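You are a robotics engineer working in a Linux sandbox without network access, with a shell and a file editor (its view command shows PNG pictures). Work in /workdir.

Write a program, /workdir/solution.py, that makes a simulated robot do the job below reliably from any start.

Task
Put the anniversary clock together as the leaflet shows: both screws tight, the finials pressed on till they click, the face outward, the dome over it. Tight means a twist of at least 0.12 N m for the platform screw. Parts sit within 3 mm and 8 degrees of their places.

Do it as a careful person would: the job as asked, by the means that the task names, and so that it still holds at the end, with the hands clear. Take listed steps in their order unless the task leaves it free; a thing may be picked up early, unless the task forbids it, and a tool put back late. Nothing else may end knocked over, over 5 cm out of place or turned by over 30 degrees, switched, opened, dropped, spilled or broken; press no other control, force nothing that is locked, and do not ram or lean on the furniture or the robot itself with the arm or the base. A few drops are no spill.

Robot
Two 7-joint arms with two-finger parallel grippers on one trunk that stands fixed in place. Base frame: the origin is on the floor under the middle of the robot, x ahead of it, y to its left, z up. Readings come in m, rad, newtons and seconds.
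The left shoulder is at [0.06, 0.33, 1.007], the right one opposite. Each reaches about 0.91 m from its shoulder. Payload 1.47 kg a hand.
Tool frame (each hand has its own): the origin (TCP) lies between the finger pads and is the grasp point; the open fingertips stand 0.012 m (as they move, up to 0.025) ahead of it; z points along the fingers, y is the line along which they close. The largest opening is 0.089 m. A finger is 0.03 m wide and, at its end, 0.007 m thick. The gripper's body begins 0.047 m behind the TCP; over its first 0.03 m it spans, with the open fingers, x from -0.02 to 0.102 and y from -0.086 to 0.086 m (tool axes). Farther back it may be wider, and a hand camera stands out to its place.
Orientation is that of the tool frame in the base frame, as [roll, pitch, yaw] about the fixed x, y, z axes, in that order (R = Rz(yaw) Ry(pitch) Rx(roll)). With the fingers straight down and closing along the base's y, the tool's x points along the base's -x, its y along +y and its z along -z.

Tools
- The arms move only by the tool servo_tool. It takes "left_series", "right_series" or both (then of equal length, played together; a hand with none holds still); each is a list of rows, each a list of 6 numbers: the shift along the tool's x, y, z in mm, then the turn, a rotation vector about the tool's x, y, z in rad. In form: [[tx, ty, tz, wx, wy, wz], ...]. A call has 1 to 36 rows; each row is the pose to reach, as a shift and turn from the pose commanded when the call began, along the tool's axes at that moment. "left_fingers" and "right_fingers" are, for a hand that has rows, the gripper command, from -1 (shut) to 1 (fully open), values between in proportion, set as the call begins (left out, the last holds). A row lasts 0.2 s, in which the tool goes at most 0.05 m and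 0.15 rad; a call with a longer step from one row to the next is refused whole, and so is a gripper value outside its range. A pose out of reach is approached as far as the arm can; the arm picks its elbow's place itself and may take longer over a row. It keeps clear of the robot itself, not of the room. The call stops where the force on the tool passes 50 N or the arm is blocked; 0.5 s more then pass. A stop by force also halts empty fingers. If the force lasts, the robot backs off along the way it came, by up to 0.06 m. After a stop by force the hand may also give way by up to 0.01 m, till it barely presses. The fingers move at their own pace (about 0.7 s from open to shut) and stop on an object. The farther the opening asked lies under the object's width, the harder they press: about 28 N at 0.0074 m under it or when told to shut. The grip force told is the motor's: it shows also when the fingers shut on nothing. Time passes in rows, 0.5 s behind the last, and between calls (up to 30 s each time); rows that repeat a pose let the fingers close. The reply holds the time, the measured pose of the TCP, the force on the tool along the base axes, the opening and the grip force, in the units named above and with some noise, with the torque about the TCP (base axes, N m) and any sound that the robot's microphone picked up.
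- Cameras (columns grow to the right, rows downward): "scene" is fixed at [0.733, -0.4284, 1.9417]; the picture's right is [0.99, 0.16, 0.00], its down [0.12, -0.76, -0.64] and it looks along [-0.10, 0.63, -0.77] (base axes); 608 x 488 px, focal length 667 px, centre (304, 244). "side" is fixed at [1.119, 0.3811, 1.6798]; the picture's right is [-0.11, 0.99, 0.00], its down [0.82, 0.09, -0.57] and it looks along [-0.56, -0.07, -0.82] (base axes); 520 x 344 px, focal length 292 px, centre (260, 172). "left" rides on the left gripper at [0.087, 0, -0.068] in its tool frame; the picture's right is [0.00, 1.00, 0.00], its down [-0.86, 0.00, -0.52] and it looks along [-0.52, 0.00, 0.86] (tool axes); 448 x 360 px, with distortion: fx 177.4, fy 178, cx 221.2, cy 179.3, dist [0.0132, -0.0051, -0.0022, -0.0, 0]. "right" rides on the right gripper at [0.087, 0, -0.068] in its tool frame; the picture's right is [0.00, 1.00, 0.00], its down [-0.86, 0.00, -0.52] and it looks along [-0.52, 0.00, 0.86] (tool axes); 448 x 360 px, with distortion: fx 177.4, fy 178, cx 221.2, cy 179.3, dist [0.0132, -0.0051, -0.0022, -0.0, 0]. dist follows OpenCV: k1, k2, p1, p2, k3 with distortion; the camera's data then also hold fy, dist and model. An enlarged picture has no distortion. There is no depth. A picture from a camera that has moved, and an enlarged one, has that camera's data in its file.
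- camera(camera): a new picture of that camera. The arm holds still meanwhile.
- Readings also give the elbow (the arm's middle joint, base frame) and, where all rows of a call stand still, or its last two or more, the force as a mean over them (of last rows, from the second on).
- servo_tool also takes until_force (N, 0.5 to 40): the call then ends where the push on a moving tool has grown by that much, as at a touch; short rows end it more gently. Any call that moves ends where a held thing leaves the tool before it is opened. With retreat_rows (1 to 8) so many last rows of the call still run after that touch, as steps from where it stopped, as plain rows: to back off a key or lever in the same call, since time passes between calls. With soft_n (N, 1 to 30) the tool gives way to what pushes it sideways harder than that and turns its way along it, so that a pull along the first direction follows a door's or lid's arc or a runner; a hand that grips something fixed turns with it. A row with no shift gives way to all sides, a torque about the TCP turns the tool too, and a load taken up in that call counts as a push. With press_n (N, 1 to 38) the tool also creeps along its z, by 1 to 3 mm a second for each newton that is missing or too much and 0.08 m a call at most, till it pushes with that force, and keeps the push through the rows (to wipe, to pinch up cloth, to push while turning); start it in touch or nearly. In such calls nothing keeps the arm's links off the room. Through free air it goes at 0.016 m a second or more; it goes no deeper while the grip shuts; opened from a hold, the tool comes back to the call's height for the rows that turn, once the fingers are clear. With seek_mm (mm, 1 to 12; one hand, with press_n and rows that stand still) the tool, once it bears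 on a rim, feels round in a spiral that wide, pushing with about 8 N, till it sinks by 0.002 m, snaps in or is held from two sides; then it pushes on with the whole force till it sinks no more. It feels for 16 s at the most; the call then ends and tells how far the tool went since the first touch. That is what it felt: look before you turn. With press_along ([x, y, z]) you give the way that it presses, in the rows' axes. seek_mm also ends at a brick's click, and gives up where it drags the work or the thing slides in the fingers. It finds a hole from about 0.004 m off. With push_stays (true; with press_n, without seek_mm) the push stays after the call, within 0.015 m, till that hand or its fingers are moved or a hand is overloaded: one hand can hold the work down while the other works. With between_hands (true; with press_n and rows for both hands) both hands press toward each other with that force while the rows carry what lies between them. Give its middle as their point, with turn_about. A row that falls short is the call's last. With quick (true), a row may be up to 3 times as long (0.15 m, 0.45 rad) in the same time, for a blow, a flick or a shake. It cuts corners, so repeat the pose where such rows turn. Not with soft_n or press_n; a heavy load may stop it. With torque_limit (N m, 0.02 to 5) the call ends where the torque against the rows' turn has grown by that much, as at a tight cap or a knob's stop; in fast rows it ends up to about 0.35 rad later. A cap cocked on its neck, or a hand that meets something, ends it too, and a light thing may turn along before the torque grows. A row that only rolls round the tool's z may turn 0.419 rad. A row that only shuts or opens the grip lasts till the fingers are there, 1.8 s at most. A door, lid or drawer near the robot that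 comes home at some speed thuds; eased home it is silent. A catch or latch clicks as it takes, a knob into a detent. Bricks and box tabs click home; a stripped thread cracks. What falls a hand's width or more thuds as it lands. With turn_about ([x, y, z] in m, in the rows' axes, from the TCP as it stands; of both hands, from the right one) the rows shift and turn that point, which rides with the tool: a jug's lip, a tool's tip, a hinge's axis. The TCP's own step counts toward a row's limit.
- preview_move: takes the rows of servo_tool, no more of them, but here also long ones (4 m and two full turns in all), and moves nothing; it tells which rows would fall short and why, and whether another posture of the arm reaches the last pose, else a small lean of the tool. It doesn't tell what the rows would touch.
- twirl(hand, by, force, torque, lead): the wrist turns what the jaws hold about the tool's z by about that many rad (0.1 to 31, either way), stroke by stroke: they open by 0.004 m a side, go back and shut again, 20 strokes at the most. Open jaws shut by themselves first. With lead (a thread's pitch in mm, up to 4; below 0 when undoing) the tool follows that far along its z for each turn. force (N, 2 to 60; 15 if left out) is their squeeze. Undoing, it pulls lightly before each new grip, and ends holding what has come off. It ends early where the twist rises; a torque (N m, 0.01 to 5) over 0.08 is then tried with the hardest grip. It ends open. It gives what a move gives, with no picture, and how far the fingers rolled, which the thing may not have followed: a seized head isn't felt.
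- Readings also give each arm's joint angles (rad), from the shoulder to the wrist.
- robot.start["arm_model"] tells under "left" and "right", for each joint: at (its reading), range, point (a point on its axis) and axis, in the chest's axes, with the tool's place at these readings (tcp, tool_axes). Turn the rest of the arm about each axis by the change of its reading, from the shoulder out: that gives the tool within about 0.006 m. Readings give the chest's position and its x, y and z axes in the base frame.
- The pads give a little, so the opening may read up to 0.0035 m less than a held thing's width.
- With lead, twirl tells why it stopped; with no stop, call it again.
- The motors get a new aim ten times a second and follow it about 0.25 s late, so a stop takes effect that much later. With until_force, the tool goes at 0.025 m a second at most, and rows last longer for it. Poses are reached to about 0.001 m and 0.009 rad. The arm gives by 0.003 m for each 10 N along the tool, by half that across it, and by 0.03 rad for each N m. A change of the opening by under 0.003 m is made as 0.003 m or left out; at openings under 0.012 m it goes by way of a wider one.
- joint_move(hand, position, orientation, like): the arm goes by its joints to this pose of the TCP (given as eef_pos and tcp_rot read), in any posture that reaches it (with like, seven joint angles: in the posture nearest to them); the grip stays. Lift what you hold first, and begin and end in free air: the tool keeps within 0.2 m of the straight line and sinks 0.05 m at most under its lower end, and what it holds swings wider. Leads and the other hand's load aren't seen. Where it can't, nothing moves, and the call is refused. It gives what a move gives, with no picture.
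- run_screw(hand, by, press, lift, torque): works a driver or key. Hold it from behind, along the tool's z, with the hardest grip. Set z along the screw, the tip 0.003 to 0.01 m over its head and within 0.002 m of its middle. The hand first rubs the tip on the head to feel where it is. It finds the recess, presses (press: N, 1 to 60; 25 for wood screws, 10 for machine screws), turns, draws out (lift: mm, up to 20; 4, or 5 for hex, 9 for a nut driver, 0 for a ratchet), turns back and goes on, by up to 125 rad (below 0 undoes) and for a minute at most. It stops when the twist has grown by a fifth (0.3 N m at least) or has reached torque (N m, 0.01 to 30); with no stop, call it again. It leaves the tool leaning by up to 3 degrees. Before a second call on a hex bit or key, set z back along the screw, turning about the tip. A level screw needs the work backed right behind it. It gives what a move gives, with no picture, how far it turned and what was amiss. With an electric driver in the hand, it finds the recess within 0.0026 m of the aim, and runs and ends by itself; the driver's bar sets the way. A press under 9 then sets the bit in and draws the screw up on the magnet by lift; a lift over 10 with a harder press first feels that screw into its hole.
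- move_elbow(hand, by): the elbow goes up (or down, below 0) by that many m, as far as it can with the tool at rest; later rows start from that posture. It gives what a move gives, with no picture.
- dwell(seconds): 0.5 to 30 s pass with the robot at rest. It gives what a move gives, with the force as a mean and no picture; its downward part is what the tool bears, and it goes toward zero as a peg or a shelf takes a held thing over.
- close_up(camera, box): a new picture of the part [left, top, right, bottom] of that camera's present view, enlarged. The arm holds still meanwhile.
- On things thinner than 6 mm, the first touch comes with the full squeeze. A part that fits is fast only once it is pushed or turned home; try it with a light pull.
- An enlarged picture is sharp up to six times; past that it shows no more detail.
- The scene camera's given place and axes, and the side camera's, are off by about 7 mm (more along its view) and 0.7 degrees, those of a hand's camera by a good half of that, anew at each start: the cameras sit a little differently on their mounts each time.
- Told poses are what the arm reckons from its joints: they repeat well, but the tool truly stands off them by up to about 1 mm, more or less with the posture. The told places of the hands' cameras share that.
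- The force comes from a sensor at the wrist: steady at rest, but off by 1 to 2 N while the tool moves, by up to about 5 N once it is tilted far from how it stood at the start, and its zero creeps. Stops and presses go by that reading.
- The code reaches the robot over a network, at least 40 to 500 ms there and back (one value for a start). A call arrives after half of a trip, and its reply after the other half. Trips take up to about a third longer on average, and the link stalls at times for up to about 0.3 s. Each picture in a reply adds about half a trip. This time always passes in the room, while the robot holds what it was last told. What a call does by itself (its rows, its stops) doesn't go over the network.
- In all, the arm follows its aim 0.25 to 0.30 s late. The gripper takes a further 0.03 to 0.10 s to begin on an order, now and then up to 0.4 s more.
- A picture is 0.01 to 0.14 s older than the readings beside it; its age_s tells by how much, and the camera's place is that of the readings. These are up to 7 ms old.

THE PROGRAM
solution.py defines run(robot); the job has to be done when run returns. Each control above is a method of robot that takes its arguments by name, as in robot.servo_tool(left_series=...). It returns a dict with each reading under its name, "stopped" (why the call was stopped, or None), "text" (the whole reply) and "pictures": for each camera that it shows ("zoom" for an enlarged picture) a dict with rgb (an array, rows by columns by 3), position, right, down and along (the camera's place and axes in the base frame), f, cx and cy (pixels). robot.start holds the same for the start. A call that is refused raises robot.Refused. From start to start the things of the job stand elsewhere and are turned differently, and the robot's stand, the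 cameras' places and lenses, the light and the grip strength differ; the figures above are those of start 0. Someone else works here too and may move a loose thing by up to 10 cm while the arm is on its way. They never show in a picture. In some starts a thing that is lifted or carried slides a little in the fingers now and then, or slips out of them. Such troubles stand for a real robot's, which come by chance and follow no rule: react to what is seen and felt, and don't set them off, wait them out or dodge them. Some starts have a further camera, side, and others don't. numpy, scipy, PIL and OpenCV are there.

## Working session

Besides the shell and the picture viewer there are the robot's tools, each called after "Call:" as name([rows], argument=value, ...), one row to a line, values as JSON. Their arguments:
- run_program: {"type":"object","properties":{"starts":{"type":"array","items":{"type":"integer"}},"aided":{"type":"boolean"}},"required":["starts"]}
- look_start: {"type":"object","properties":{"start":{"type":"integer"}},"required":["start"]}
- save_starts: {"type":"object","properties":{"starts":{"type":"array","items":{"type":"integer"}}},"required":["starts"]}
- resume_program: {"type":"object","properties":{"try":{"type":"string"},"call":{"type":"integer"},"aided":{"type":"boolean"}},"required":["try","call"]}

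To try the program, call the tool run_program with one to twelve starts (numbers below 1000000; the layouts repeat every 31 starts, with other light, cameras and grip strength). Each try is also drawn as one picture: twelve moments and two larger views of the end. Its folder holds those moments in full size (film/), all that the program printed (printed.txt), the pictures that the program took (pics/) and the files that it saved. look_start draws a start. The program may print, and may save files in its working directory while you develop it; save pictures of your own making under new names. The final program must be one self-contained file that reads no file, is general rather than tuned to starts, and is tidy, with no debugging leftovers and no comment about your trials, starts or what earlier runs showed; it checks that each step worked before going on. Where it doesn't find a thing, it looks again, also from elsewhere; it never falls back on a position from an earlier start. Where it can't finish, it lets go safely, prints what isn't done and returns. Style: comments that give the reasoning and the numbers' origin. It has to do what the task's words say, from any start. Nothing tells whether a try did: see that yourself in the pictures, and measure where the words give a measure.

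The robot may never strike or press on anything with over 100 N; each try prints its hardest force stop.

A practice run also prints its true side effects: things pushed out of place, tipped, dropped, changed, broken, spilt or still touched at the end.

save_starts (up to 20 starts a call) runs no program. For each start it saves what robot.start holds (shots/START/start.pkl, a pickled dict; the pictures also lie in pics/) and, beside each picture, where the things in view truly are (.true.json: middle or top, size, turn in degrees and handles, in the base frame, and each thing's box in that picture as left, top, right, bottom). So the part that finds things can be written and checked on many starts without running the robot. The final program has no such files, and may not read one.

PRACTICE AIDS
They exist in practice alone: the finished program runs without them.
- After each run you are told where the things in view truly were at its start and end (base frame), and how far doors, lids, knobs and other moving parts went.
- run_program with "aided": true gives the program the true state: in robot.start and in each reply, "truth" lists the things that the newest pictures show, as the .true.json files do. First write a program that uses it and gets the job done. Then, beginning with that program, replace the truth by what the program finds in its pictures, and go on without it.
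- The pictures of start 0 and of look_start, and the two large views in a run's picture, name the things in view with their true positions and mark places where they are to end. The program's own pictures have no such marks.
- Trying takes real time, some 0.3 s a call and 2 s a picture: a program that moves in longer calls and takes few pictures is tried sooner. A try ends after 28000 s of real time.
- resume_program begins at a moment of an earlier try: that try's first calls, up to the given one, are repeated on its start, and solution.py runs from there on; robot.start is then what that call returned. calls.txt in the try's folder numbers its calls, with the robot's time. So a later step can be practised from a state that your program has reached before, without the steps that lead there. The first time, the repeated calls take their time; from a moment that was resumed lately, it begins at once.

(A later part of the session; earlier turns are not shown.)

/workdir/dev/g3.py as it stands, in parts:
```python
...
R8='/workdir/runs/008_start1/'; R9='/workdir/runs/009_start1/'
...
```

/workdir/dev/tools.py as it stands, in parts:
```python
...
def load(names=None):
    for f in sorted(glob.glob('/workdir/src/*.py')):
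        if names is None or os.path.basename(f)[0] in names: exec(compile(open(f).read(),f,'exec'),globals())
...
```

```bash
cd /workdir; cat src/a_geom.py src/b_solid.py src/d_vision.py
```

```text
import itertools

import cv2
import numpy as np
from scipy import ndimage
from scipy.spatial import ConvexHull
from scipy.spatial.transform import Rotation

MM = 1e-3
UP = np.array([0.0, 0.0, 1.0])
HANDS = ("left", "right")


# ---------------------------------------------------------------- poses (4 x 4 matrices)

def unit(v):
    v = np.asarray(v, float)
    return v / max(np.linalg.norm(v), 1e-12)


def norm(v):
    return float(np.linalg.norm(v))


def shift(x=0.0, y=0.0, z=0.0):
    T = np.eye(4)
    T[:3, 3] = x, y, z
    return T


def turn(x=0.0, y=0.0, z=0.0):
    """The pose turned by this rotation vector."""
    T = np.eye(4)
    T[:3, :3] = cv2.Rodrigues(np.array([x, y, z], float))[0]
    return T


def inv(T):
    out = np.eye(4)
    out[:3, :3] = T[:3, :3].T
    out[:3, 3] = -T[:3, :3].T @ T[:3, 3]
    return out


def apply(T, points):
    return np.asarray(points, float) @ T[:3, :3].T + T[:3, 3]


def to_row(T):
    """Shift and rotation vector of a pose."""
    return np.r_[T[:3, 3], Rotation.from_matrix(T[:3, :3]).as_rotvec()]


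def from_row(row):
    return shift(*row[:3]) @ turn(*row[3:])


def frame(origin, z, x):
    """The pose with this z axis and its x axis as near to x as can be."""
    z = unit(z)
    x = np.asarray(x, float) - z * (z @ x)
    x = unit(x if norm(x) > 1e-6 else np.cross(z, [0.3, 0.9, 0.1]))
    T = np.eye(4)
    T[:3] = np.c_[x, np.cross(z, x), z, origin]
    return T


def angle(a, b):
    return float(np.arctan2(norm(np.cross(a, b)), np.dot(a, b)))


def swing(a, b, share=1.0):
    """That share of the shortest turn from direction a to direction b."""
    axis = np.cross(a, b)
    if norm(axis) < 1e-9:
        axis = np.cross(a, [0.3, 0.9, 0.1])
    return turn(*(unit(axis) * angle(a, b) * share))


def level(azimuth):
    return np.array([np.cos(azimuth), np.sin(azimuth), 0.0])


def azimuth(v):
    return float(np.arctan2(v[1], v[0]))


def upright(T):
    """T with its tilt taken out."""
    return frame(T[:3, 3], UP, swing(T[:3, 2], UP)[:3, :3] @ T[:3, 0])


# ---------------------------------------------------------------- solids made of convex pieces

BRASS, STEEL, HOLE, BLACK, BLUE, OTHER, NOTHING = range(7)


class Piece:
    """A convex solid of one stuff, from points in mm."""

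    def __init__(self, points, stuff):
        hull = ConvexHull(np.asarray(points, float) * MM)
        self.points = hull.points[hull.vertices]
        keep = np.unique(hull.equations.round(5), axis=0, return_index=True)[1]
        self.planes = hull.equations[keep]
        self.middle = (self.points.min(0) + self.points.max(0)) / 2
        self.radius = np.linalg.norm(self.points - self.middle, axis=1).max()
        self.stuff = stuff

    def entry(self, origin, rays):
        """How far along each ray it enters the piece (inf where it misses)."""
        out = np.full(len(rays), np.inf)
        to = self.middle - origin
        near = np.flatnonzero(to @ to - (rays @ to) ** 2 < self.radius ** 2)
        if len(near):
            slope = rays[near] @ self.planes[:, :3].T
            t = -(self.planes[:, :3] @ origin + self.planes[:, 3]) / np.where(slope == 0, 1e-12, slope)
            enter = np.where(slope < 0, t, -np.inf).max(1)
            leave = np.where(slope >= 0, t, np.inf).min(1)
            out[near] = np.where((enter < leave) & (enter > 0), enter, np.inf)
        return out

    def distance(self, points):
        """Distance of points from the piece, negative inside (a little short off its corners)."""
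        return (points @ self.planes[:, :3].T + self.planes[:, 3]).max(1)


def turned(profile, stuff=BRASS, at=(0, 0), sides=24):
    """A convex turned piece from (radius, height) pairs."""
    a = np.arange(sides) * 2 * np.pi / sides
    return Piece([(at[0] + r * np.cos(t), at[1] + r * np.sin(t), z) for r, z in profile for t in a], stuff)


def block(x, y, z, stuff=BRASS, yaw=0.0):
    """A box; a single number for an extent means from minus to plus that."""
    spans = [(-s, s) if np.isscalar(s) else s for s in (x, y, z)]
    return Piece(apply(turn(z=yaw), list(itertools.product(*spans))), stuff)


def pin(at, foot, top, radius=1.8):
    return turned([(radius, foot), (radius, top - 0.7), (radius - 0.7, top)], STEEL, at, 16)


def mouth(at, z, radius):
    """The dark opening of a hole: a film on the face at height z."""
    return turned([(radius, z - 0.04), (radius, z + 0.04)], HOLE, at, 16)


class Solid:
    def __init__(self, pieces):
        self.pieces = pieces
        self.points = np.vstack([p.points for p in pieces])
        self.middle = (self.points.min(0) + self.points.max(0)) / 2
        self.radius = np.linalg.norm(self.points - self.middle, axis=1).max()


# ---------------------------------------------------------------- pictures and fitting solids to them

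class View:
    """An undistorted picture. told is the camera's pose as the robot gives it; eye.offset corrects it."""

    def __init__(self, picture, eye, hidden_by=()):
        self.eye, self.hidden_by = eye, list(hidden_by)
        self.f, self.centre = picture["f"], np.array([picture["cx"], picture["cy"]])
        self.told = frame(picture["position"], picture["along"], np.asarray(picture["right"], float))
        self.rgb = picture["rgb"]
        self.size = np.array(self.rgb.shape[1::-1])
        r, g, b = cv2.split(cv2.GaussianBlur(self.rgb.astype(np.float32), (0, 0), 0.8) * eye.gains)
        # Ratios, so that shade leaves the two hues alone; the constants keep near-black quiet.
        self.tones = cv2.merge([(g - b) / (g + b + 16), np.log(g + 16) / 4, (r - g) / (r + g + 16)])

    @property
    def pose(self):
        return self.told @ self.eye.offset

    def pixels(self, points):
        """Pixels of points that are given in the camera's frame."""
        return self.centre + self.f * points[..., :2] / np.maximum(points[..., 2:], 1e-3)

    def project(self, points):
        return self.pixels(apply(inv(self.pose), points))

    def rays(self, pixels):
        d = np.c_[(np.atleast_2d(pixels) - self.centre) / self.f, np.ones(len(np.atleast_2d(pixels)))]
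        return d / np.linalg.norm(d, axis=1, keepdims=True) @ self.pose[:3, :3].T

    def on_plane(self, pixels, z):
        rays, origin = self.rays(pixels), self.pose[:3, 3]
        return origin + rays * ((z - origin[2]) / np.minimum(rays[:, 2:], -1e-6))

    def inside(self, pixels, margin=0):
        return ((pixels >= margin) & (pixels <= self.size - 1 - margin)).all(-1)


class Eye:
    """What is known of one camera: how it truly sits on its mount, and its colour balance."""

    def __init__(self):
        self.offset = np.eye(4)
        self.gains = np.ones(3, np.float32)


def first_hits(view, pixels, placed):
    """For each pixel the nearest of the (solid, pose) pairs' pieces: its running number, stuff and distance."""
    rays, origin = view.rays(pixels), view.pose[:3, 3]
    depth, stuff = [np.full(len(rays), 1e3)], [NOTHING]
    for solid, T in placed:
        local_origin, local_rays = apply(inv(T), origin), rays @ T[:3, :3]
        depth += [p.entry(local_origin, local_rays) for p in solid.pieces]
        stuff += [p.stuff for p in solid.pieces]
    nearest = np.argmin(depth, axis=0)
    return nearest - 1, np.array(stuff)[nearest], np.min(depth, axis=0)


def outline(view, solid, T, others, spacing):
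    """Visible points on the borders of a solid's pieces: place, outward normal, stuff within and without."""
    to_camera = inv(view.pose) @ T
    places, normals, owners = [], [], []
    for k, piece in enumerate(solid.pieces):
        uv = view.pixels(apply(to_camera, piece.points))
        ring = cv2.convexHull(uv.astype(np.float32), returnPoints=False)[:, 0]
        after = np.roll(ring, -1)
        sides = uv[after] - uv[ring]
        lengths = np.maximum(np.hypot(*sides.T), 1e-9)
        ends = np.cumsum(lengths)
        s = np.linspace(0, ends[-1], int(np.clip(ends[-1] / spacing, 8, 400)), endpoint=False) + 0.5
        i = np.minimum(np.searchsorted(ends, s), len(ring) - 1)
        share = (1 - (ends[i] - s) / lengths[i])[:, None]
        places.append(piece.points[ring[i]] * (1 - share) + piece.points[after[i]] * share)
        normals.append(sides[i, ::-1] * [1, -1] / lengths[i, None])
        owners.append(np.full(len(s), k))
    places, normals, owners = np.vstack(places), np.vstack(normals), np.concatenate(owners)
    uv = view.pixels(apply(to_camera, places))
    keep = view.inside(uv, 3)
    places, normals, owners, uv = places[keep], normals[keep], owners[keep], uv[keep]
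    n = len(uv)
    piece, stuff, depth = first_hits(view, np.vstack([uv - normals, uv + 2 * normals]),
                                     [(solid, T), *others, *view.hidden_by])
    foreign_in_front = (piece[n:] >= len(solid.pieces)) & (depth[n:] < depth[:n] + 2 * MM)
    keep = (piece[:n] == owners) & (stuff[:n] != stuff[n:]) & (stuff[:n] != OTHER) & ~foreign_in_front
    return places[keep], normals[keep], stuff[:n][keep], stuff[n:][keep]


def edge_strength(change, within, without):
    """How well each outward change of (yellow, light, red) suits a border between these stuffs."""
    yellow, light, red = change[..., 0], change[..., 1], change[..., 2]
    any_change = np.sqrt(yellow ** 2 + light ** 2 + red ** 2)
    within, without = within[:, None], without[:, None]
    return np.select(
        [within == HOLE, without == HOLE, within == BRASS, within == BLACK, within == BLUE, without == BRASS],
        [light, -light, -yellow, light, yellow, yellow], any_change)


def find_edges(view, uv, normals, within, without, reach):
    """Offset (pixels, along the normal) and strength of the likeliest edge within reach of each point."""
    steps = np.arange(-reach - 2, reach + 3, dtype=np.float32)
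    profile = 0
    for aside in (-1.2, 0, 1.2):
        at = (uv + aside * normals[:, ::-1] * [1, -1])[:, None] + steps[:, None] * normals[:, None]
        profile = profile + cv2.remap(view.tones, at.astype(np.float32), None, cv2.INTER_LINEAR,
                                      borderMode=cv2.BORDER_REPLICATE) / 3
    strength = edge_strength(profile[:, 2:] - profile[:, :-2], within, without)
    a, b, c = strength[:, :-2], strength[:, 1:-1], strength[:, 2:]
    # Strong edges count alike (0.08 is a clear one), so that of two the nearer is taken.
    merit = np.where((b >= a) & (b > c), np.tanh(b / 0.08), 0) * np.exp(-0.5 * (steps[2:-2] / (0.8 * reach)) ** 2)
    i, k = np.arange(len(uv)), merit.argmax(1)
    a, b, c = a[i, k], b[i, k], c[i, k]
    fine = np.clip(0.5 * (a - c) / np.minimum(a - 2 * b + c, -1e-9), -0.5, 0.5)
    return steps[2:-2][k] + fine, np.where(merit[i, k] > 0, b, 0)


def edge_equations(view, T, border, reach):
    """Residuals, weights and their derivatives by the solid's pose and by the camera's offset."""
    places, normals, within, without = border
    to_camera = inv(view.pose) @ T
    P = apply(to_camera, places)
    uv = view.pixels(P)
    offset, strength = find_edges(view, uv, normals, within, without, reach)
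    slope = np.c_[normals, -((uv - view.centre) * normals).sum(1) / view.f] * view.f / P[:, 2:]
    local = slope @ to_camera[:3, :3]
    weight = np.clip((strength - 0.012) / 0.04, 0, 1)
    return offset, weight, np.c_[local, np.cross(places, local)], -np.c_[slope, np.cross(P, slope)]


def pixels_per_metre(view, point):
    return view.f / max(apply(inv(view.pose), point)[2], 0.02)


FREE = np.array([0.02, 0.02, 0.02, 0.5, 0.5, 0.5])
FLAT = np.array([0.02, 0.02, 0.02, 1e-4, 1e-4, 0.5])


def fit(solid, T, views, doubt=FREE, others=(), reach=3 * MM, rounds=4, spacing=5):
    """Move a solid till its outline lies on the edges in the views.

    doubt: how far (m, rad, in its own axes) it may be from T. Returns the pose and the share
    of its outline that found an edge within a pixel and a half.
    """
    guess, middle, share = T, solid.middle, 0.0
    for k in range(rounds):
        borders = [(v, outline(v, solid, T, others, spacing)) for v in views]
        borders = [(v, b) for v, b in borders if len(b[0]) > 3]
        if not borders:
            return T, 0.0
        for _ in range(3):
            H, g = np.diag(1 / doubt ** 2), -to_row(inv(guess) @ T) / doubt ** 2
            hits = []
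            for view, border in borders:
                far = reach * pixels_per_metre(view, apply(T, middle))
                span = int(np.clip(far * (3 / max(far, 3)) ** (k / max(rounds - 1, 1)), 3, 40))
                offset, weight, J, _ = edge_equations(view, T, border, span)
                hits.append((np.abs(offset) < 1.5) & (weight > 0.15))
                weight = weight / (1 + (offset / (0.3 * span)) ** 2) / (0.5 * span)
                H += J.T @ (J * weight[:, None])
                g += J.T @ (weight * offset)
            T = T @ from_row(np.linalg.solve(H, g))
            share = float(np.concatenate(hits).mean())
    return T, share
```

```bash
cd /workdir; cat dev/tools.py dev/g3.py dev/g5.py dev/x0.py dev/rect.py dev/mont.py
```

```text
import glob,pickle,sys,os,time
def load(names=None):
    for f in sorted(glob.glob('/workdir/src/*.py')):
        if names is None or os.path.basename(f)[0] in names: exec(compile(open(f).read(),f,'exec'),globals())
def overlay(view,items,sc=1,others=()):
    im=cv2.resize(view.rgb[:,:,::-1].copy(),None,fx=sc,fy=sc,interpolation=cv2.INTER_CUBIC)
    for solid,T in items:
        pl,n,wi,wo=outline(view,solid,T,others,3)
        for p,w in zip(view.project(apply(T,pl)),wi):
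            cv2.circle(im,(int(round(((p[0]+.5)*sc-.5)*16)),int(round(((p[1]+.5)*sc-.5)*16))),8,[(255,0,255),(0,0,255),(0,255,0),(0,255,255),(0,0,255),(255,255,255)][w],-1,cv2.LINE_AA,4)
    return im
def montage(ims,n,f='/tmp/a.png',sc=1):
    h=max(i.shape[0] for i in ims); w=max(i.shape[1] for i in ims)
    ims=[np.pad(i,((0,h-i.shape[0]),(0,w-i.shape[1]),(0,0))) for i in ims]
    while len(ims)%n: ims.append(np.zeros_like(ims[0]))
    m=np.vstack([np.hstack(ims[i:i+n]) for i in range(0,len(ims),n)])
    cv2.imwrite(f,m if sc==1 else cv2.resize(m,None,fx=sc,fy=sc,interpolation=cv2.INTER_AREA))
def pk(f): return pickle.load(open(f,'rb'))
def joint(models,params,groups,eyes,free,iters=6,reach0=12,fixed_eyes=False,verbose=True):
    """groups: list of [modelname, T, views, doubt, others]; fits poses, eye offsets and the free geometry params together."""
    guess=[g[1] for g in groups]; p0=dict(params)
    for it in range(iters):
        reach=int(max(3,reach0*0.6**it)); ng=len(groups); N=6*ng+6*len(eyes)+len(free)
        H=np.zeros((N,N)); gv=np.zeros(N); res=[]
        base={n:models[n](params) for n in {g[0] for g in groups}}
        pert={n:[models[n]({**params,k:params[k]+0.1}) for k in free] for n in base}
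        for gi,(name,T,views,doubt,others) in enumerate(groups):
            s=slice(6*gi,6*gi+6); H[s,s]+=np.diag(1/doubt**2); gv[s]-=to_row(inv(guess[gi])@T)/doubt**2
            for v in views:
                b=outline(v,base[name],T,others,4)
                if len(b[0])<4: continue
                off,w,J,Jc=edge_equations(v,T,b,reach)
                A=np.zeros((len(off),N)); A[:,s]=J
                if not fixed_eyes: e=eyes.index(v.eye); A[:,6*ng+6*e:6*ng+6*e+6]=Jc
                C=inv(v.pose)@T
                own=np.argmin([np.abs(p.distance(b[0]))+(p.stuff!=b[2])*1. for p in base[name].pieces],0)
                sup=lambda S:np.array([(v.pixels(apply(C,p.points))@b[1].T).max(0) for p in S.pieces])[own,np.arange(len(own))]
                s0=sup(base[name])
                for k in range(len(free)): A[:,N-len(free)+k]=(sup(pert[name][k])-s0)/0.1
                res.append(off[w>.3]); w=w/(1+(off/(0.3*reach))**2)/(0.5*reach)
                H+=A.T@(A*w[:,None]); gv+=A.T@(w*off)
        for e,eye in enumerate(eyes):
            s=slice(6*ng+6*e,6*ng+6*e+6); d=np.array([.004]*3+[.007]*3); H[s,s]+=np.diag(1/d**2)
            if not fixed_eyes: gv[s]-=to_row(eye.offset)/d**2
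        for k,n in enumerate(free): i=N-len(free)+k; H[i,i]+=1; gv[i]-=params[n]-p0[n]
        x=np.linalg.solve(H,gv); sd=np.sqrt(np.diag(np.linalg.inv(H)))
        for gi,g in enumerate(groups): g[1]=g[1]@from_row(x[6*gi:6*gi+6])
        for e,eye in enumerate(eyes): eye.offset=eye.offset@from_row(x[6*ng+6*e:6*ng+6*e+6])
        for k,n in enumerate(free): params[n]+=x[N-len(free)+k]
        r=np.concatenate(res)
    if verbose:
        print('median |res| px %.2f'%np.median(np.abs(r)),'n',len(r))
        if not fixed_eyes:
            for e,eye in enumerate(eyes): print(' eye',(to_row(eye.offset)*1000).round(2),'sd',(sd[6*ng+6*e:6*ng+6*e+6]*1000).round(2))
        print(' ',', '.join('%s=%.2f(%.2f)'%(n,params[n],sd[N-len(free)+k]) for k,n in enumerate(free)))
def hough(views,T,rs,zs,arc=1.3):
    A=np.zeros((len(zs),len(rs)))
    for v in views:
        g=cv2.GaussianBlur(np.log(v.rgb.astype(np.float32)+20),(0,0),.8); m=np.sqrt((cv2.Sobel(g,-1,1,0)**2+cv2.Sobel(g,-1,0,1)**2).sum(2)); m=np.minimum(m,.8)
        a=azimuth(apply(inv(T),v.pose[:3,3]))+np.linspace(-arc,arc,40)
        R,Z,Aa=np.meshgrid(rs,zs,a); P=np.stack([R*np.cos(Aa),R*np.sin(Aa),Z],-1)*MM
        uv=v.project(apply(T,P)).astype(np.float32).reshape(len(zs),-1,2)
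        A+=cv2.remap(m,uv,None,cv2.INTER_LINEAR).reshape(R.shape).mean(2)
    A=(A-A.min())/(A.max()-A.min()); im=cv2.applyColorMap((A[::-1]*255).astype(np.uint8),cv2.COLORMAP_INFERNO)
    pk_=np.argwhere((A==ndimage.maximum_filter(A,7))&(A>.45)); print([(round(float(rs[j]),1),round(float(zs[i]),1),round(float(A[i,j]),2)) for i,j in pk_])
    return im
exec(open('/workdir/dev/tools.py').read()); load('abd'); np.set_printoptions(suppress=True,linewidth=200)
R8='/workdir/runs/008_start1/'; R9='/workdir/runs/009_start1/'
def base(p):
    return Solid([turned([(70,0),(70,6),(66,10)],sides=96),turned([(66,8),(66,16)],sides=64),turned([(58,16),(58,23),(56,25)],sides=64),
      *[turned([(3.8,25),(3.8,p['top'])],STEEL,(s*42,0)) for s in (-1,1)],*[mouth((s*42,0),p['top'],2.4) for s in (-1,1)]])
def plate(hx,y0,y1,z0,z1,r,stuff):
    pts=[(sx*(hx-r+r*np.cos(a)),y,z1-r+r*np.sin(a)) for sx in(-1,1) for a in np.linspace(0,np.pi/2,4) for y in(y0,y1)]
    return Piece(pts+[(sx*hx,y,z0) for sx in(-1,1) for y in(y0,y1)],stuff)
def fingers(w):
    def f(p):
        h=w*500+p['dy']; t=p['t0']+np.sqrt(55**2-(w*500-9)**2)-42; out=[]
        for s in(-1,1):
            out+=[plate(p['px'],s*h,s*(h+p['pt']),t-38,t-p['pz'],p['pr'],BLACK),plate(p['fx'],s*(h+p['pt']),s*(h+p['ft']),t-38,t,p['fr'],BLACK),plate(p['bx'],s*(h+p['ft']),s*(h+p['bt']),t-50,t-p['bz'],5,BLACK),
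              block(14,(s*(h+1),s*(h+22)),(t-62,t-32),OTHER)]
        return Solid(out)
    return f
def board(p): return Solid([block(p['bw'],p['bh'],(7.9,8),BLUE),block(p['bw'],p['bh'],(0,7.9),OTHER)])
if __name__=='__main__':
  P=dict(top=95,dy=0,t0=12,px=15,pt=2,pz=1,pr=3,fx=16,ft=7,fr=3,bx=9,bt=13,bz=9)
  eyes=[Eye(),Eye()]
  eyes[0].offset=pk('/workdir/dev/eyes1l.pkl')[0]; eyes[1].offset=pk('/workdir/dev/eyes1.pkl')[1]
  mk=lambda f:View(pk(f),eyes[pk(f).get('hand')=='right'])
  V=[mk(f) for f in sorted(glob.glob(R8+'call*.pkl')+glob.glob('/workdir/runs/006_start1/cal*.pkl')+glob.glob('/workdir/runs/004_start1/base*.pkl'))]
  W=[mk(f) for f in sorted(glob.glob(R8+'calr*.pkl'))]
  T=shift(.605,.03,.7395)@turn(z=np.radians(74.5))
  G=[['b',T,V,FLAT,()],['b',T,W,FLAT,()]]
  joint({'b':base},P,G,eyes,['top'],iters=8,reach0=10)
  for g in G: print(to_row(g[1]))
  pickle.dump([e.offset for e in eyes],open('/workdir/dev/eyes1.pkl','wb'))
  ims=[]
  for hand in 'lr':
    G=[];M={}
    for f in sorted(glob.glob(R8+'fing%s*.pkl'%hand)+(glob.glob(R9+'*own.pkl') if hand=='l' else [])):
        p=pk(f); v=mk(f); M[f]=fingers(p['w'])
        G.append([f,p['T'],[v],np.full(6,1e-6),()])
    print([(inv(g[1])@g[2][0].told)[:3,3].round(4) for g in G[:3]], (inv(G[0][1])@G[0][2][0].told)[:3,:3].round(4))
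    Q=dict(P); joint(M,Q,G,eyes,list(P)[1:],iters=8,reach0=16,fixed_eyes=True)
    if hand=='l': ims=[overlay(g[2][0],[(M[g[0]](Q),g[1])]) for g in G]
  montage(ims[:2]+ims[4:5]+ims[-1:],4)
exec(open('/workdir/dev/g3.py').read().split("if __name__")[0])
eyes=[Eye(),Eye()]
for e,o in zip(eyes,pk('/workdir/dev/eyes1.pkl')): e.offset=o
MOUNT=frame([.0865,0,-.0676],[-.517,0,.856],[0,1,0])
FP=dict(dy=0,t0=12.5,px=15.3,pt=2,pz=.8,pr=4,fx=15.6,ft=7,fr=3,bx=9,bt=13,bz=9.5)
def mk(f,ey=None):
    p=pk(f); hid=[(fingers(p['ws'][h])(FP),p['Ts'][h]) for h in HANDS] if 'ws' in p else []
    return View(p,(ey or eyes)[p.get('hand')=='right'],hid)
def pend(p):
    a=p['pa']/2**.5
    return Solid([block(p['f'],p['f'],(0,p['fz'])),*[block(p['al'],p['aw'],(p['fz'],p['az']),yaw=s*np.pi/4) for s in(-1,1)],turned([(p['sr'],p['az']),(p['sr'],p['b0'])]),
      turned([(p['sr'],p['b0']),(p['br'],p['b1']),(p['br'],p['b2']),(p['tr'],p['b3'])]),turned([(p['tr'],p['b3']),(p['tr'],p['H'])]),*[pin((x*a,y*a),p['az'],p['pt_'],p['pr_']) for x in(-1,1) for y in(-1,1)]])
def weight(p): return Solid([turned([(p['r0'],0),(p['r1'],p['z1']),(p['r2'],p['z2']),(p['r2'],p['H']-p['z2']),(p['r1'],p['H']-p['z1']),(p['r0'],p['H'])])])
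def pillar(p):
    H=p['H']; return Solid([turned([(p['r'],6),(p['r'],H-6)]),turned([(p['c'],0),(p['c'],p['z1']),(p['g'],p['z2'])]),turned([(p['c'],H),(p['c'],H-p['z1']),(p['g'],H-p['z2'])])])
def platform(p): return Solid([block(p['L'],p['W'],(0,p['t'])),*[pin((s*p['a'],p['oy']),p['t'],p['H'],p['r']) for s in(-1,1)],*[mouth((s*p['ha'],0),p['t'],p['hr']) for s in(-1,1)]])
def face(p): return Solid([Piece([(s*x,y,z) for s in(-1,1) for y in(-p['t'],p['t']) for x,z in[(p['W']-1.5,0),(p['W'],1.5),(p['W'],p['z1']),(p['x2'],p['z2']),(.1,p['H'])]],BRASS)])
def movement(p):
    y0=-p['W']; y1=y0-p['D']
    return Solid([block(p['L'],p['W'],(0,p['h'])),block(p['C'],(y1,y0),(0,p['fl'])),*[block((s*p['ci'],s*p['C']),(y1,y1+p['lip']),(0,p['ch'])) for s in(-1,1)],*[block((s*p['si'],s*p['C']),(y1,y0),(0,p['ch'])) for s in(-1,1)],
       *[pin((s*p['a'],p['oy']),p['h'],p['H'],p['r']) for s in(-1,1)]])
def finial(p): return Solid([turned([(p['r'],0),(p['r'],p['z1']),(p['n'],p['z2'])]),turned([(p['n'],p['z2']),(p['b'],p['z3']),(p['t'],p['H'])])])
ims=[]
def go(name,model,P,groups,reach=20):
    G=[[name,T,V,d,()] for T,V,d in groups]
    for g in G: g[1],s=fit(model(P),g[1],g[2],g[3],reach=.004,rounds=5)
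    print('==',name); joint({name:model},P,G,eyes,list(P),iters=8,reach0=7,fixed_eyes=True)
    for g in G: print('  ',to_row(g[1]).round(4))
    ims.extend(overlay(v,[(model(P),g[1])]) for g in G[:2] for v in g[2][-1:])
    return G
def held(f,z,yaw=0):
    p=pk(f); h='left' if p['hand']=='right' else 'right'
    return p['Ts'][h]@shift(0,0,z)@turn(x=np.pi)@turn(z=yaw),[mk(f)],np.array([.002]*3+[.02,.02,.1])
gl=lambda s:[mk(f) for f in sorted(glob.glob(s))]
if __name__=='__main__':
  go('pend',pend,dict(f=4.7,fz=7,al=28,aw=2.5,az=10,sr=2.9,b0=34,b1=38,b2=54,b3=57,br=6.5,tr=2,H=63,pa=23,pt_=23,pr_=1.8),
   [(shift(.699,.225,.74)@turn(z=np.radians(-103)),gl(R8+'pendulum?.pkl'),FLAT)]+[held(R9+'pendulum%d.pkl'%k,.07) for k in range(3)])
  go('weight',weight,dict(r0=5,r1=7.2,z1=2,r2=8,z2=5,H=16),[(shift(.644,.371,.748),gl(R8+'weight?.pkl'),FLAT),held(R9+'weight1.pkl',.030),held(R9+'weight0.pkl',.030)])
  go('pillar',pillar,dict(r=7,c=7.6,z1=4,z2=6.5,g=6.5,H=66),[(shift(.66,.42,.748),gl(R8+'pillar?.pkl'),FLAT),held(R9+'pillar1.pkl',.077),held(R9+'pillar0.pkl',.077)])
  T=shift(.751,.485,.762)@turn(z=np.radians(-68))@turn(y=-.17)@shift(0,0,-.0065)
  go('platform',platform,dict(L=52,W=14,t=5,a=11,oy=0,H=13,r=1.8,ha=42,hr=4.6),[(T,gl(R8+'platform?.pkl'),FREE)])
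  go('face',face,dict(t=1.6,W=25,z1=48,x2=13,z2=55,H=57),[(shift(.765,.315,.748)@turn(z=-1.5708),gl(R8+'face?.pkl'),FREE)])
  go('movement',movement,dict(L=23,W=11,h=37,D=7,C=28.5,fl=3,ci=21,si=25.5,lip=3,ch=22,a=18,oy=0,H=43,r=1.8),[(shift(.659,-.34,.748)@turn(z=np.radians(31))@shift(0,.0035,0),gl(R8+'movement?.pkl'),FLAT)])
  go('finial',finial,dict(r=6,z1=16,n=2.5,z2=19,b=4,z3=22,t=.7,H=31),[(frame([.8,-.317,.754],level(np.radians(-61)),UP)@shift(0,0,-.0155),gl(R8+'finial?.pkl'),FREE)])
  montage(ims,5,sc=.85)
import cv2, numpy as np, time, pickle
from scipy.spatial.transform import Rotation as Rot
np.set_printoptions(suppress=True,linewidth=200,precision=4)
SH={'left':np.array([.06,.33,1.007]),'right':np.array([.06,-.33,1.007])}
def unit(v): v=np.asarray(v,float); return v/np.linalg.norm(v)
def T_of(r,h):
    T=np.eye(4); T[:3,:3]=Rot.from_euler('xyz',r[h+'_tcp_rot']).as_matrix(); T[:3,3]=r[h+'_eef_pos']; return T
def pose(p,yaw=0,tilt=0,roll=0):
    # yaw: direction of tool x (camera side); tilt>0: camera up, fingers point to the camera side
    T=np.eye(4); T[:3,:3]=(Rot.from_euler('z',yaw)*Rot.from_euler('y',-tilt)*Rot.from_euler('x',roll)).as_matrix()@np.diag([1,-1,-1]); T[:3,3]=p; return T
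def frame(p,z,x):
    z=unit(z); x=unit(x-z*(z@x)); T=np.eye(4); T[:3,:3]=np.c_[x,np.cross(z,x),z]; T[:3,3]=p; return T
def tr(x=0,y=0,z=0):
    T=np.eye(4); T[:3,3]=x,y,z; return T
def err(T,M):
    E=np.linalg.inv(T)@M
    return np.r_[E[:3,3]*1000,Rot.from_matrix(E[:3,:3]).as_rotvec()*1000].round(2)
def ref_u(h,p,z):
    v=p-SH[h]; a=unit([v[0],v[1],0]); r=np.cross([0,0,-1.],z); s=np.linalg.norm(r)
    return Rot.from_rotvec(r/max(s,1e-9)*np.arctan2(s,-z[2])).apply(a)
def wrist(h,T):
    z=T[:3,2]; P=T[:3,3]-.247*z; v=P-SH[h]; u=unit(v-z*(z@v)); W=P-.076*u
    u=ref_u(h,P,z)
    return np.linalg.norm(W-SH[h]),np.arctan2(np.cross(u,T[:3,0])@z,u@T[:3,0])
def between(h,A,B):
    pa,pb=wrist(h,A)[1],wrist(h,B)[1]; r=np.cross(A[:3,2],B[:3,2]); s=np.linalg.norm(r); ang=np.arctan2(s,A[:3,2]@B[:3,2])
    n=int(max(1,np.ceil(np.linalg.norm(A[:3,3]-B[:3,3])/.04),np.ceil((ang+abs(pa-pb)+2.5*np.linalg.norm(A[:3,3]-B[:3,3]))/.135)))
    out=[]
    for i in range(1,n+1):
        f=i/n; p=A[:3,3]*(1-f)+B[:3,3]*f; z=Rot.from_rotvec(r/max(s,1e-9)*ang*f).apply(A[:3,2]); u=ref_u(h,p-.247*z,z)
        out.append(frame(p,z,Rot.from_rotvec(z*(pa+(pb-pa)*f)).apply(u)))
    return out
class B:
    def __init__(s,robot):
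        s.r=robot; s.last=robot.start; s.n=0; s.cmd={h:T_of(s.last,h) for h in('left','right')}; s.quiet=True
        s.tr={}
        for t in robot.start.get('truth',[]): s.tr.setdefault(t['name'].split()[-1],[]).append(t)
    def go(s,h,*Ts,fing=None,hold=1,**kw):
        P=[]; A=s.cmd[h]
        for T in Ts: P+=between(h,A,T); A=T
        P+=[A]*hold
        while P:
            Q,P=P[:36],P[36:]; I=np.linalg.inv(s.cmd[h])
            a={h+'_series':[list(map(float,np.r_[(I@T)[:3,3]*1000,Rot.from_matrix((I@T)[:3,:3]).as_rotvec()])) for T in Q[:]]}
            k=len(Q)
            for i,row in enumerate(a[h+'_series']):
                if np.linalg.norm(row[3:])>2.8: k=i; break
            P=Q[k:]+P; Q=Q[:k]; a[h+'_series']=a[h+'_series'][:k]
            if fing is not None: a[h+'_fingers']=float(np.clip(fing/.0445-1,-1,1))
            s.last=s.r.servo_tool(**a,**kw)
            odd=[k+': '+str(v) for k,v in s.last.items() if 'reach' in k or 'sound' in k or 'heard' in k]
            if s.last['stopped'] or any('reach' in o for o in odd): s.cmd[h]=T_of(s.last,h); P=[]
            else: s.cmd[h]=Q[-1]
            if not s.quiet or s.last['stopped'] or odd: print('go',h,'err',err(A,T_of(s.last,h)),s.last['stopped'],odd,'t',s.last['t'],'w',s.last[h+'_gripper_width'],s.last[h+'_force'])
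        return s.last
    def over(s,h,T,z=1.02,**kw):
        A=s.cmd[h].copy(); A[2,3]=max(A[2,3],z); C=T.copy(); C[2,3]=max(C[2,3],z)
        return s.go(h,A,C,T,**kw)
    def zoom(s,h,P,size,name):
        T=T_of(s.last,h)
        q=np.linalg.inv(T)@np.r_[P,1]; q=q[:3]-[0.087,0,-0.068]
        x,y,z=q[1],q@[-0.8567,0,-0.5157],q@[-0.5157,0,0.8567]
        u,v=222+177.4*x/z,180+177.4*y/z; w=min(max(size*177.4/z/2,30),179)
        u=np.clip(u,w*1.244,448-w*1.244); v=np.clip(v,w,360-w)
        r=s.r.close_up(camera=h,box=[int(u-w*1.244),int(v-w),int(u+w*1.244),int(v+w)])
        p=r['pictures']['zoom']; p['T']=T; p['truth']=r.get('truth'); p['hand']=h; p['q']=s.last[h+'_joint angles']; p['w']=s.last[h+'_gripper_width']; p['Ts']={k:T_of(s.last,k) for k in s.cmd}; p['ws']={k:s.last[k+'_gripper_width'] for k in s.cmd}
        pickle.dump(p,open(name+'.pkl','wb')); cv2.imwrite(name+'.png',p['rgb'][:,:,::-1])
        return p
    def eye(s,P,dist,yaw,tilt,roll=0):
        T=pose([0,0,0],yaw,tilt,roll); T[:3,3]=P-T[:3,:3]@(np.array([0.087,0,-0.068])+dist*np.array([-0.5157,0,0.8567])); return T
    def look(s,h,P,dist,yaw,tilt,size,name,roll=0,z=0):
        T=s.eye(P,dist,yaw,tilt,roll); d,psi=wrist(h,T)
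        if d>.635 or abs(psi)>2.95: print('skip',name,d,psi); return
        s.over(h,T,z,hold=3); return s.zoom(h,P,size,name)
# rectify a hand picture to a metric grid on the plane through P with axes ex,ez (mm grid)
import pickle,cv2,numpy as np,sys
def rect(f,P,ex,ez,W,H,sc,grid=5):
    p=pickle.load(open(f,'rb')) if isinstance(f,str) else f
    R=np.c_[p['right'],p['down'],p['along']]; K=np.array([[p['f'],0,p['cx']],[0,p['f'],p['cy']],[0,0,1]])
    ex=np.array(ex,float); ez=np.array(ez,float); O=np.array(P)-ex*W/2000+ez*H/2000
    M=K@R.T@np.c_[ex/1000/sc,-ez/1000/sc,O-p['position']]
    im=cv2.warpPerspective(p['rgb'][:,:,::-1],M,(int(W*sc),int(H*sc)),flags=cv2.INTER_CUBIC|cv2.WARP_INVERSE_MAP)
    o=im.copy()
    for x in range(-200,200,grid):
        u=int(round((x+W/2)*sc)); v=int(round((H/2-x)*sc))
        cv2.line(o,(u,0),(u,o.shape[0]),(0,255,0),1); cv2.line(o,(0,v),(o.shape[1],v),(0,255,0),1)
    im=cv2.addWeighted(im,.8,o,.2,0)
    for x in range(-200,200,grid*2):
        u=int(round((x+W/2)*sc)); v=int(round((H/2-x)*sc))
        cv2.putText(im,str(x),(u-6,10),0,.33,(255,0,255),1); cv2.putText(im,str(x),(0,v+4),0,.33,(255,0,255),1)
    return im
import sys,cv2,numpy as np,glob
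# usage: mont.py ncol scale files...
n=int(sys.argv[1]); sc=float(sys.argv[2]); fs=sys.argv[3:]
ims=[cv2.imread(f) for f in fs]; h,w=ims[0].shape[:2]; h=int(h*sc); w=int(w*sc)
out=[]
for f,i in zip(fs,ims):
    s=min(w/i.shape[1],h/i.shape[0]); j=cv2.resize(i,None,fx=s,fy=s,interpolation=cv2.INTER_AREA if s<1 else cv2.INTER_CUBIC)[:h,:w]
    c=np.zeros((h,w,3),np.uint8); c[:j.shape[0],:j.shape[1]]=j
    cv2.putText(c,f.split('/')[-1][:-4],(3,12),0,0.42,(255,0,255),1); out.append(c)
while len(out)%n: out.append(np.zeros((h,w,3),np.uint8))
cv2.imwrite('/tmp/a.png',np.vstack([np.hstack(out[i:i+n]) for i in range(0,len(out),n)]))
```

View /workdir/start0/pics/000_scene.png

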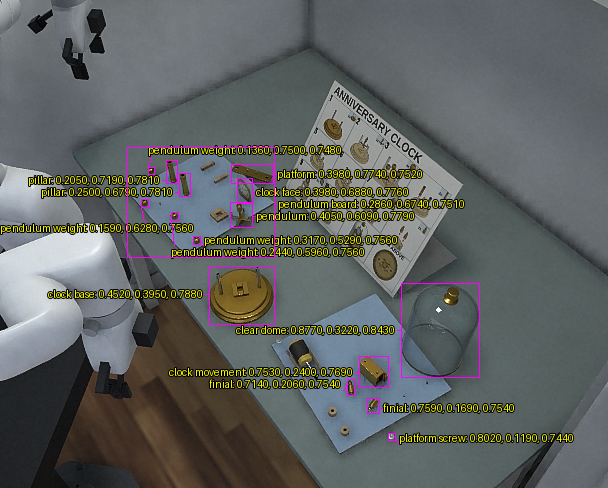

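```bash
cd /workdir; ls runs/008_start1 | grep png | tr '\n' ' '; echo; ls runs/010_start12 | grep png | tr '\n' ' '; echo; ls runs/010_start8 | grep png | tr '\n' ' '; echo; ls runs/009_start1 | grep png | tr '\n' ' '; python dev/mont.py 3 1 runs/008_start1/boardl*.png runs/008_start1/boardr*.png runs/008_start1/screw?.png
```

```text
boardl.png boardr.png call00.png call01.png call02.png call03.png call04.png call05.png call06.png call07.png call08.png call09.png calr00.png calr02.png calr03.png calr05.png calr06.png calr07.png calr08.png calr09.png face0.png face3.png film.png fingl00.png fingl01.png fingl10.png fingl11.png fingl21.png fingl31.png fingr00.png fingr01.png fingr10.png fingr11.png fingr21.png fingr31.png finial0.png finial3.png movement0.png movement1.png movement3.png pendulum0.png pendulum3.png pillar0.png pillar3.png platform0.png platform3.png screw0.png screw1.png screw2.png screw3.png screw4.png weight0.png weight3.png 
base0.png base1.png base2.png base3.png dome0.png dome1.png dome2.png film.png movement0.png movement1.png movement2.png movement3.png movement_own.png 
face0.png face1.png face2.png face3.png face_own.png film.png finial0.png finial1.png finial2.png finial3.png finial_own.png platform0.png platform1.png platform2.png platform3.png platform_own.png screw0.png screw1.png screw2.png screw3.png screw_own.png 
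film.png grip0.png grip1.png grip2.png grip3.png gtip0.png gtip1.png gtip2.png gtip3.png pendulum0.png pendulum1.png pendulum2.png pendulum_own.png pillar0.png pillar1.png pillar2.png pillar_own.png weight0.png weight1.png weight2.png weight_own.png 
```

View /tmp/a.png

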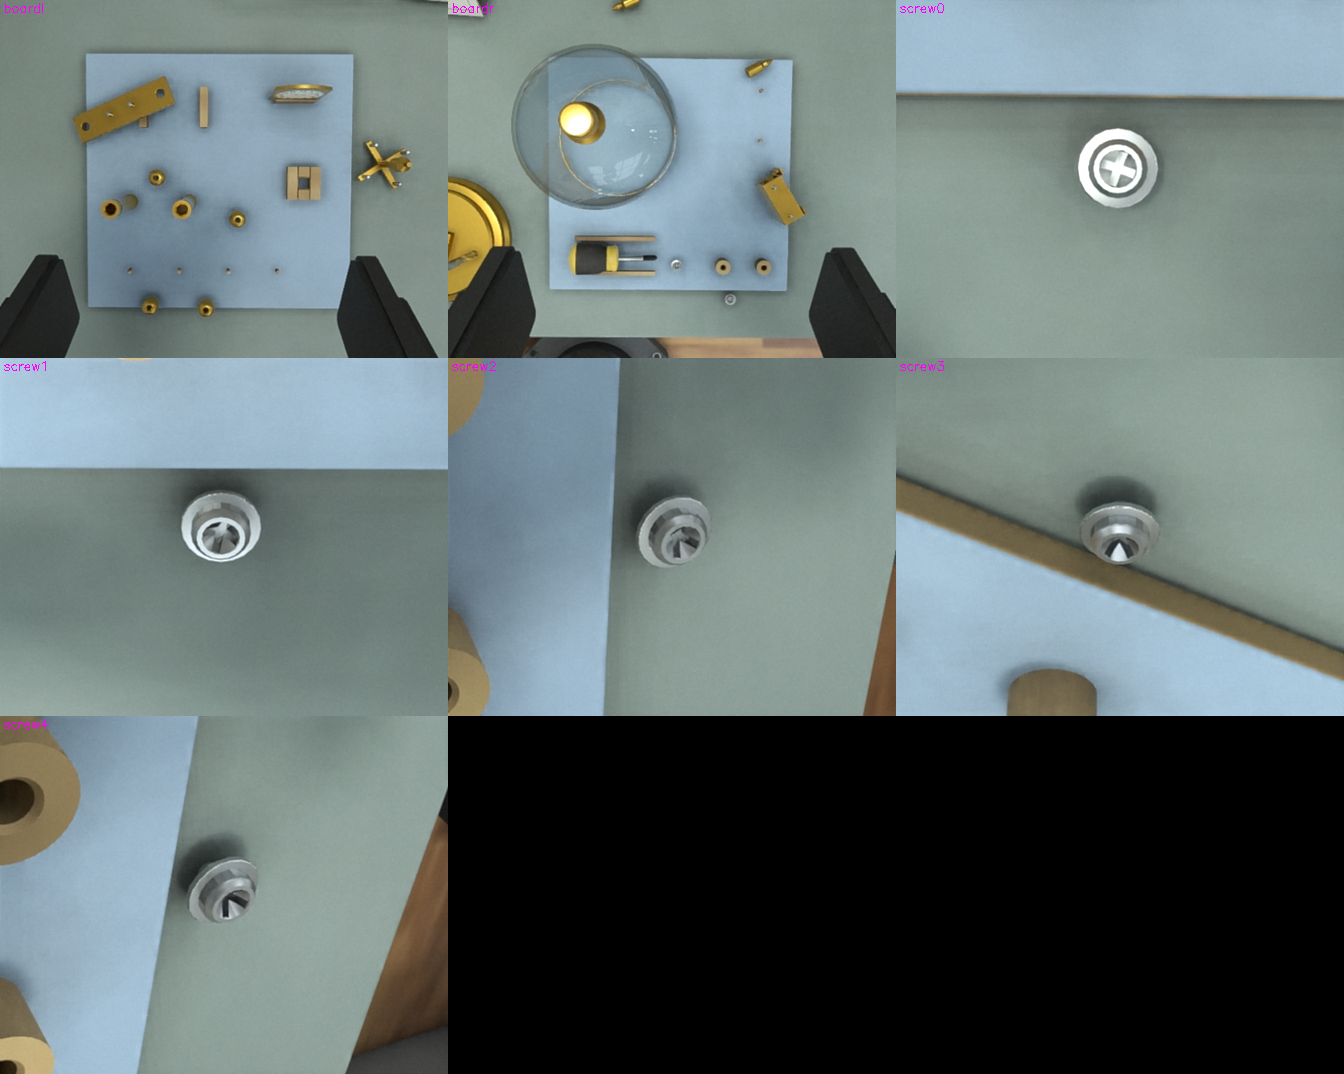

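```bash
cd /workdir; cat > /tmp/t.py <<'E'
exec(open('/workdir/dev/g5.py').read().split("if __name__=='__main__':\n  go")[0])
import json
for f in ('boardl','boardr'):
    p=pk(R8+f+'.pkl'); print({k:(np.round(v,3) if k not in('truth','rgb','Ts','ws','hand') else '') for k,v in p.items()})
    for t in p['truth']: print(t)
print(pk(R8+'screw3.pkl')['cx'],pk(R8+'screw3.pkl')['along'],pk(R8+'screw3.pkl')['T'][:3,:3])
# rod distances
for s in range(20):
    T={}
    for f in glob.glob('shots/%d/pics/*.true.json'%s):
        d=json.load(open(f)); d=d if isinstance(d,list) else d.get('things',d)
        for t in d: T.setdefault(t['name'],t)
    b=T.get('clock base')
    if s==0: print(b)
E
python /tmp/t.py
```

```text
{'position': array([0.694, 0.389, 1.107]), 'right': array([-0.   , -1.   , -0.004]), 'down': array([-0.999,  0.   ,  0.044]), 'along': array([-0.044,  0.004, -0.999]), 'f': np.float64(359.6), 'cx': np.float64(222.3), 'cy': np.float64(179.1), 'age_s': np.float64(0.104), 'rgb': '', 'T': array([[ 0.878, -0.   ,  0.479,  0.651],
       [-0.002, -1.   ,  0.003,  0.39 ],
       [ 0.479, -0.003, -0.878,  1.006],
       [ 0.   ,  0.   ,  0.   ,  1.   ]]), 'truth': '', 'hand': '', 'q': array([-0.497,  0.086,  0.394,  2.026,  0.035,  0.539, -0.138]), 'w': np.float64(0.089), 'Ts': '', 'ws': ''}
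{'name': 'clock base', 'centre': [0.605, 0.03, 0.788], 'size': [0.142, 0.142, 0.096], 'yaw': 75.0, 'tilt': 0, 'foot_top_z': [0.74, 0.836]}
{'name': 'pendulum', 'centre': [0.699, 0.225, 0.771], 'size': [0.043, 0.043, 0.063], 'yaw': -103.0, 'tilt': 0, 'foot_top_z': [0.74, 0.803]}
{'name': 'pendulum weight', 'centre': [0.554, 0.402, 0.756], 'size': [0.016, 0.016, 0.016], 'yaw': 38.0, 'tilt': 0, 'foot_top_z': [0.748, 0.764]}
{'name': 'pendulum weight', 'centre': [0.556, 0.458, 0.756], 'size': [0.016, 0.016, 0.016], 'yaw': -72.0, 'tilt': 0, 'foot_top_z': [0.748, 0.764]}
{'name': 'pendulum weight', 'centre': [0.644, 0.371, 0.756], 'size': [0.016, 0.016, 0.016], 'yaw': -66.0, 'tilt': 0, 'foot_top_z': [0.748, 0.764]}
{'name': 'pendulum weight', 'centre': [0.685, 0.451, 0.756], 'size': [0.016, 0.016, 0.016], 'yaw': -96.0, 'tilt': 0, 'foot_top_z': [0.748, 0.764]}
{'name': 'pillar', 'centre': [0.66, 0.48, 0.781], 'size': [0.015, 0.014, 0.066], 'yaw': -90.0, 'tilt': 0, 'foot_top_z': [0.748, 0.814]}
{'name': 'pillar', 'centre': [0.66, 0.42, 0.781], 'size': [0.015, 0.014, 0.066], 'yaw': -90.0, 'tilt': 0, 'foot_top_z': [0.748, 0.814]}
{'name': 'platform', 'centre': [0.751, 0.485, 0.762], 'size': [0.104, 0.028, 0.013], 'yaw': -68.0, 'tilt': 10, 'foot_top_z': [0.746, 0.778]}
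{'name': 'clock movement', 'centre': [0.659, -0.34, 0.769], 'size': [0.057, 0.029, 0.043], 'yaw': 31.0, 'tilt': 0, 'foot_top_z': [0.748, 0.791]}
{'name': 'clock face', 'centre': [0.765, 0.315, 0.776], 'size': [0.05, 0.003, 0.057], 'yaw': -90.0, 'tilt': 0, 'foot_top_z': [0.748, 0.805]}
{'name': 'clear dome', 'centre': [0.721, -0.163, 0.845], 'size': [0.127, 0.127, 0.194], 'yaw': -113.0, 'tilt': 0, 'foot_top_z': [0.748, 0.942]}
{'name': 'platform screw', 'centre': [0.58, -0.229, 0.752], 'size': [0.012, 0.012, 0.008], 'yaw': 109.0, 'tilt': 0, 'foot_top_z': [0.748, 0.756]}
{'name': 'platform screw', 'centre': [0.539, -0.291, 0.744], 'size': [0.012, 0.012, 0.008], 'yaw': 162.0, 'tilt': 0, 'foot_top_z': [0.74, 0.748]}
{'name': 'finial', 'centre': [0.8, -0.317, 0.754], 'size': [0.012, 0.012, 0.031], 'yaw': -61.0, 'tilt': 90, 'foot_top_z': [0.748, 0.76]}
{'name': 'finial', 'centre': [0.868, -0.168, 0.746], 'size': [0.012, 0.012, 0.031], 'yaw': 114.0, 'tilt': 90, 'foot_top_z': [0.74, 0.752]}
{'position': array([ 0.698, -0.22 ,  1.167]), 'right': array([ 0.004, -1.   ,  0.002]), 'down': array([-0.999, -0.004,  0.046]), 'along': array([-0.046, -0.002, -0.999]), 'f': np.float64(379.8), 'cx': np.float64(224.3), 'cy': np.float64(179.2), 'age_s': np.float64(0.111), 'rgb': '', 'T': array([[ 0.879,  0.004,  0.477,  0.654],
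       [ 0.004, -1.   ,  0.001, -0.221],
       [ 0.477,  0.001, -0.879,  1.066],
       [ 0.   ,  0.   ,  0.   ,  1.   ]]), 'truth': '', 'hand': '', 'q': array([ 1.176,  0.129, -1.014,  1.857,  0.028,  0.726,  0.173]), 'w': np.float64(0.089), 'Ts': '', 'ws': ''}
{'name': 'clock base', 'centre': [0.605, 0.03, 0.788], 'size': [0.142, 0.142, 0.096], 'yaw': 75.0, 'tilt': 0, 'foot_top_z': [0.74, 0.836]}
{'name': 'pendulum', 'centre': [0.699, 0.225, 0.771], 'size': [0.043, 0.043, 0.063], 'yaw': -103.0, 'tilt': 0, 'foot_top_z': [0.74, 0.803]}
{'name': 'pendulum weight', 'centre': [0.554, 0.402, 0.756], 'size': [0.016, 0.016, 0.016], 'yaw': 38.0, 'tilt': 0, 'foot_top_z': [0.748, 0.764]}
{'name': 'pendulum weight', 'centre': [0.556, 0.458, 0.756], 'size': [0.016, 0.016, 0.016], 'yaw': -72.0, 'tilt': 0, 'foot_top_z': [0.748, 0.764]}
{'name': 'pendulum weight', 'centre': [0.644, 0.371, 0.756], 'size': [0.016, 0.016, 0.016], 'yaw': -66.0, 'tilt': 0, 'foot_top_z': [0.748, 0.764]}
{'name': 'pendulum weight', 'centre': [0.685, 0.451, 0.756], 'size': [0.016, 0.016, 0.016], 'yaw': -96.0, 'tilt': 0, 'foot_top_z': [0.748, 0.764]}
{'name': 'pillar', 'centre': [0.66, 0.48, 0.781], 'size': [0.015, 0.014, 0.066], 'yaw': -90.0, 'tilt': 0, 'foot_top_z': [0.748, 0.814]}
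{'name': 'pillar', 'centre': [0.66, 0.42, 0.781], 'size': [0.015, 0.014, 0.066], 'yaw': -90.0, 'tilt': 0, 'foot_top_z': [0.748, 0.814]}
{'name': 'platform', 'centre': [0.751, 0.485, 0.762], 'size': [0.104, 0.028, 0.013], 'yaw': -68.0, 'tilt': 10, 'foot_top_z': [0.746, 0.778]}
{'name': 'clock movement', 'centre': [0.659, -0.34, 0.769], 'size': [0.057, 0.029, 0.043], 'yaw': 31.0, 'tilt': 0, 'foot_top_z': [0.748, 0.791]}
{'name': 'clock face', 'centre': [0.765, 0.315, 0.776], 'size': [0.05, 0.003, 0.057], 'yaw': -90.0, 'tilt': 0, 'foot_top_z': [0.748, 0.805]}
{'name': 'clear dome', 'centre': [0.721, -0.163, 0.845], 'size': [0.127, 0.127, 0.194], 'yaw': -113.0, 'tilt': 0, 'foot_top_z': [0.748, 0.942]}
{'name': 'platform screw', 'centre': [0.58, -0.229, 0.752], 'size': [0.012, 0.012, 0.008], 'yaw': 109.0, 'tilt': 0, 'foot_top_z': [0.748, 0.756]}
{'name': 'platform screw', 'centre': [0.539, -0.291, 0.744], 'size': [0.012, 0.012, 0.008], 'yaw': 162.0, 'tilt': 0, 'foot_top_z': [0.74, 0.748]}
{'name': 'finial', 'centre': [0.8, -0.317, 0.754], 'size': [0.012, 0.012, 0.031], 'yaw': -61.0, 'tilt': 90, 'foot_top_z': [0.748, 0.76]}
{'name': 'finial', 'centre': [0.868, -0.168, 0.746], 'size': [0.012, 0.012, 0.031], 'yaw': 114.0, 'tilt': 90, 'foot_top_z': [0.74, 0.752]}
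225.1 [ 0.6391  0.3883 -0.6639] [[-0.8176305  -0.51811944  0.25106295]
 [-0.49411352  0.85530139  0.15592102]
 [-0.29552021  0.00343219 -0.95533032]]
{'name': 'clock base', 'centre': [0.452, 0.395, 0.788], 'size': [0.142, 0.142, 0.096], 'yaw': -159.0, 'tilt': 0, 'foot_top_z': [0.74, 0.836], 'box': [266, 145, 302, 185]}
```

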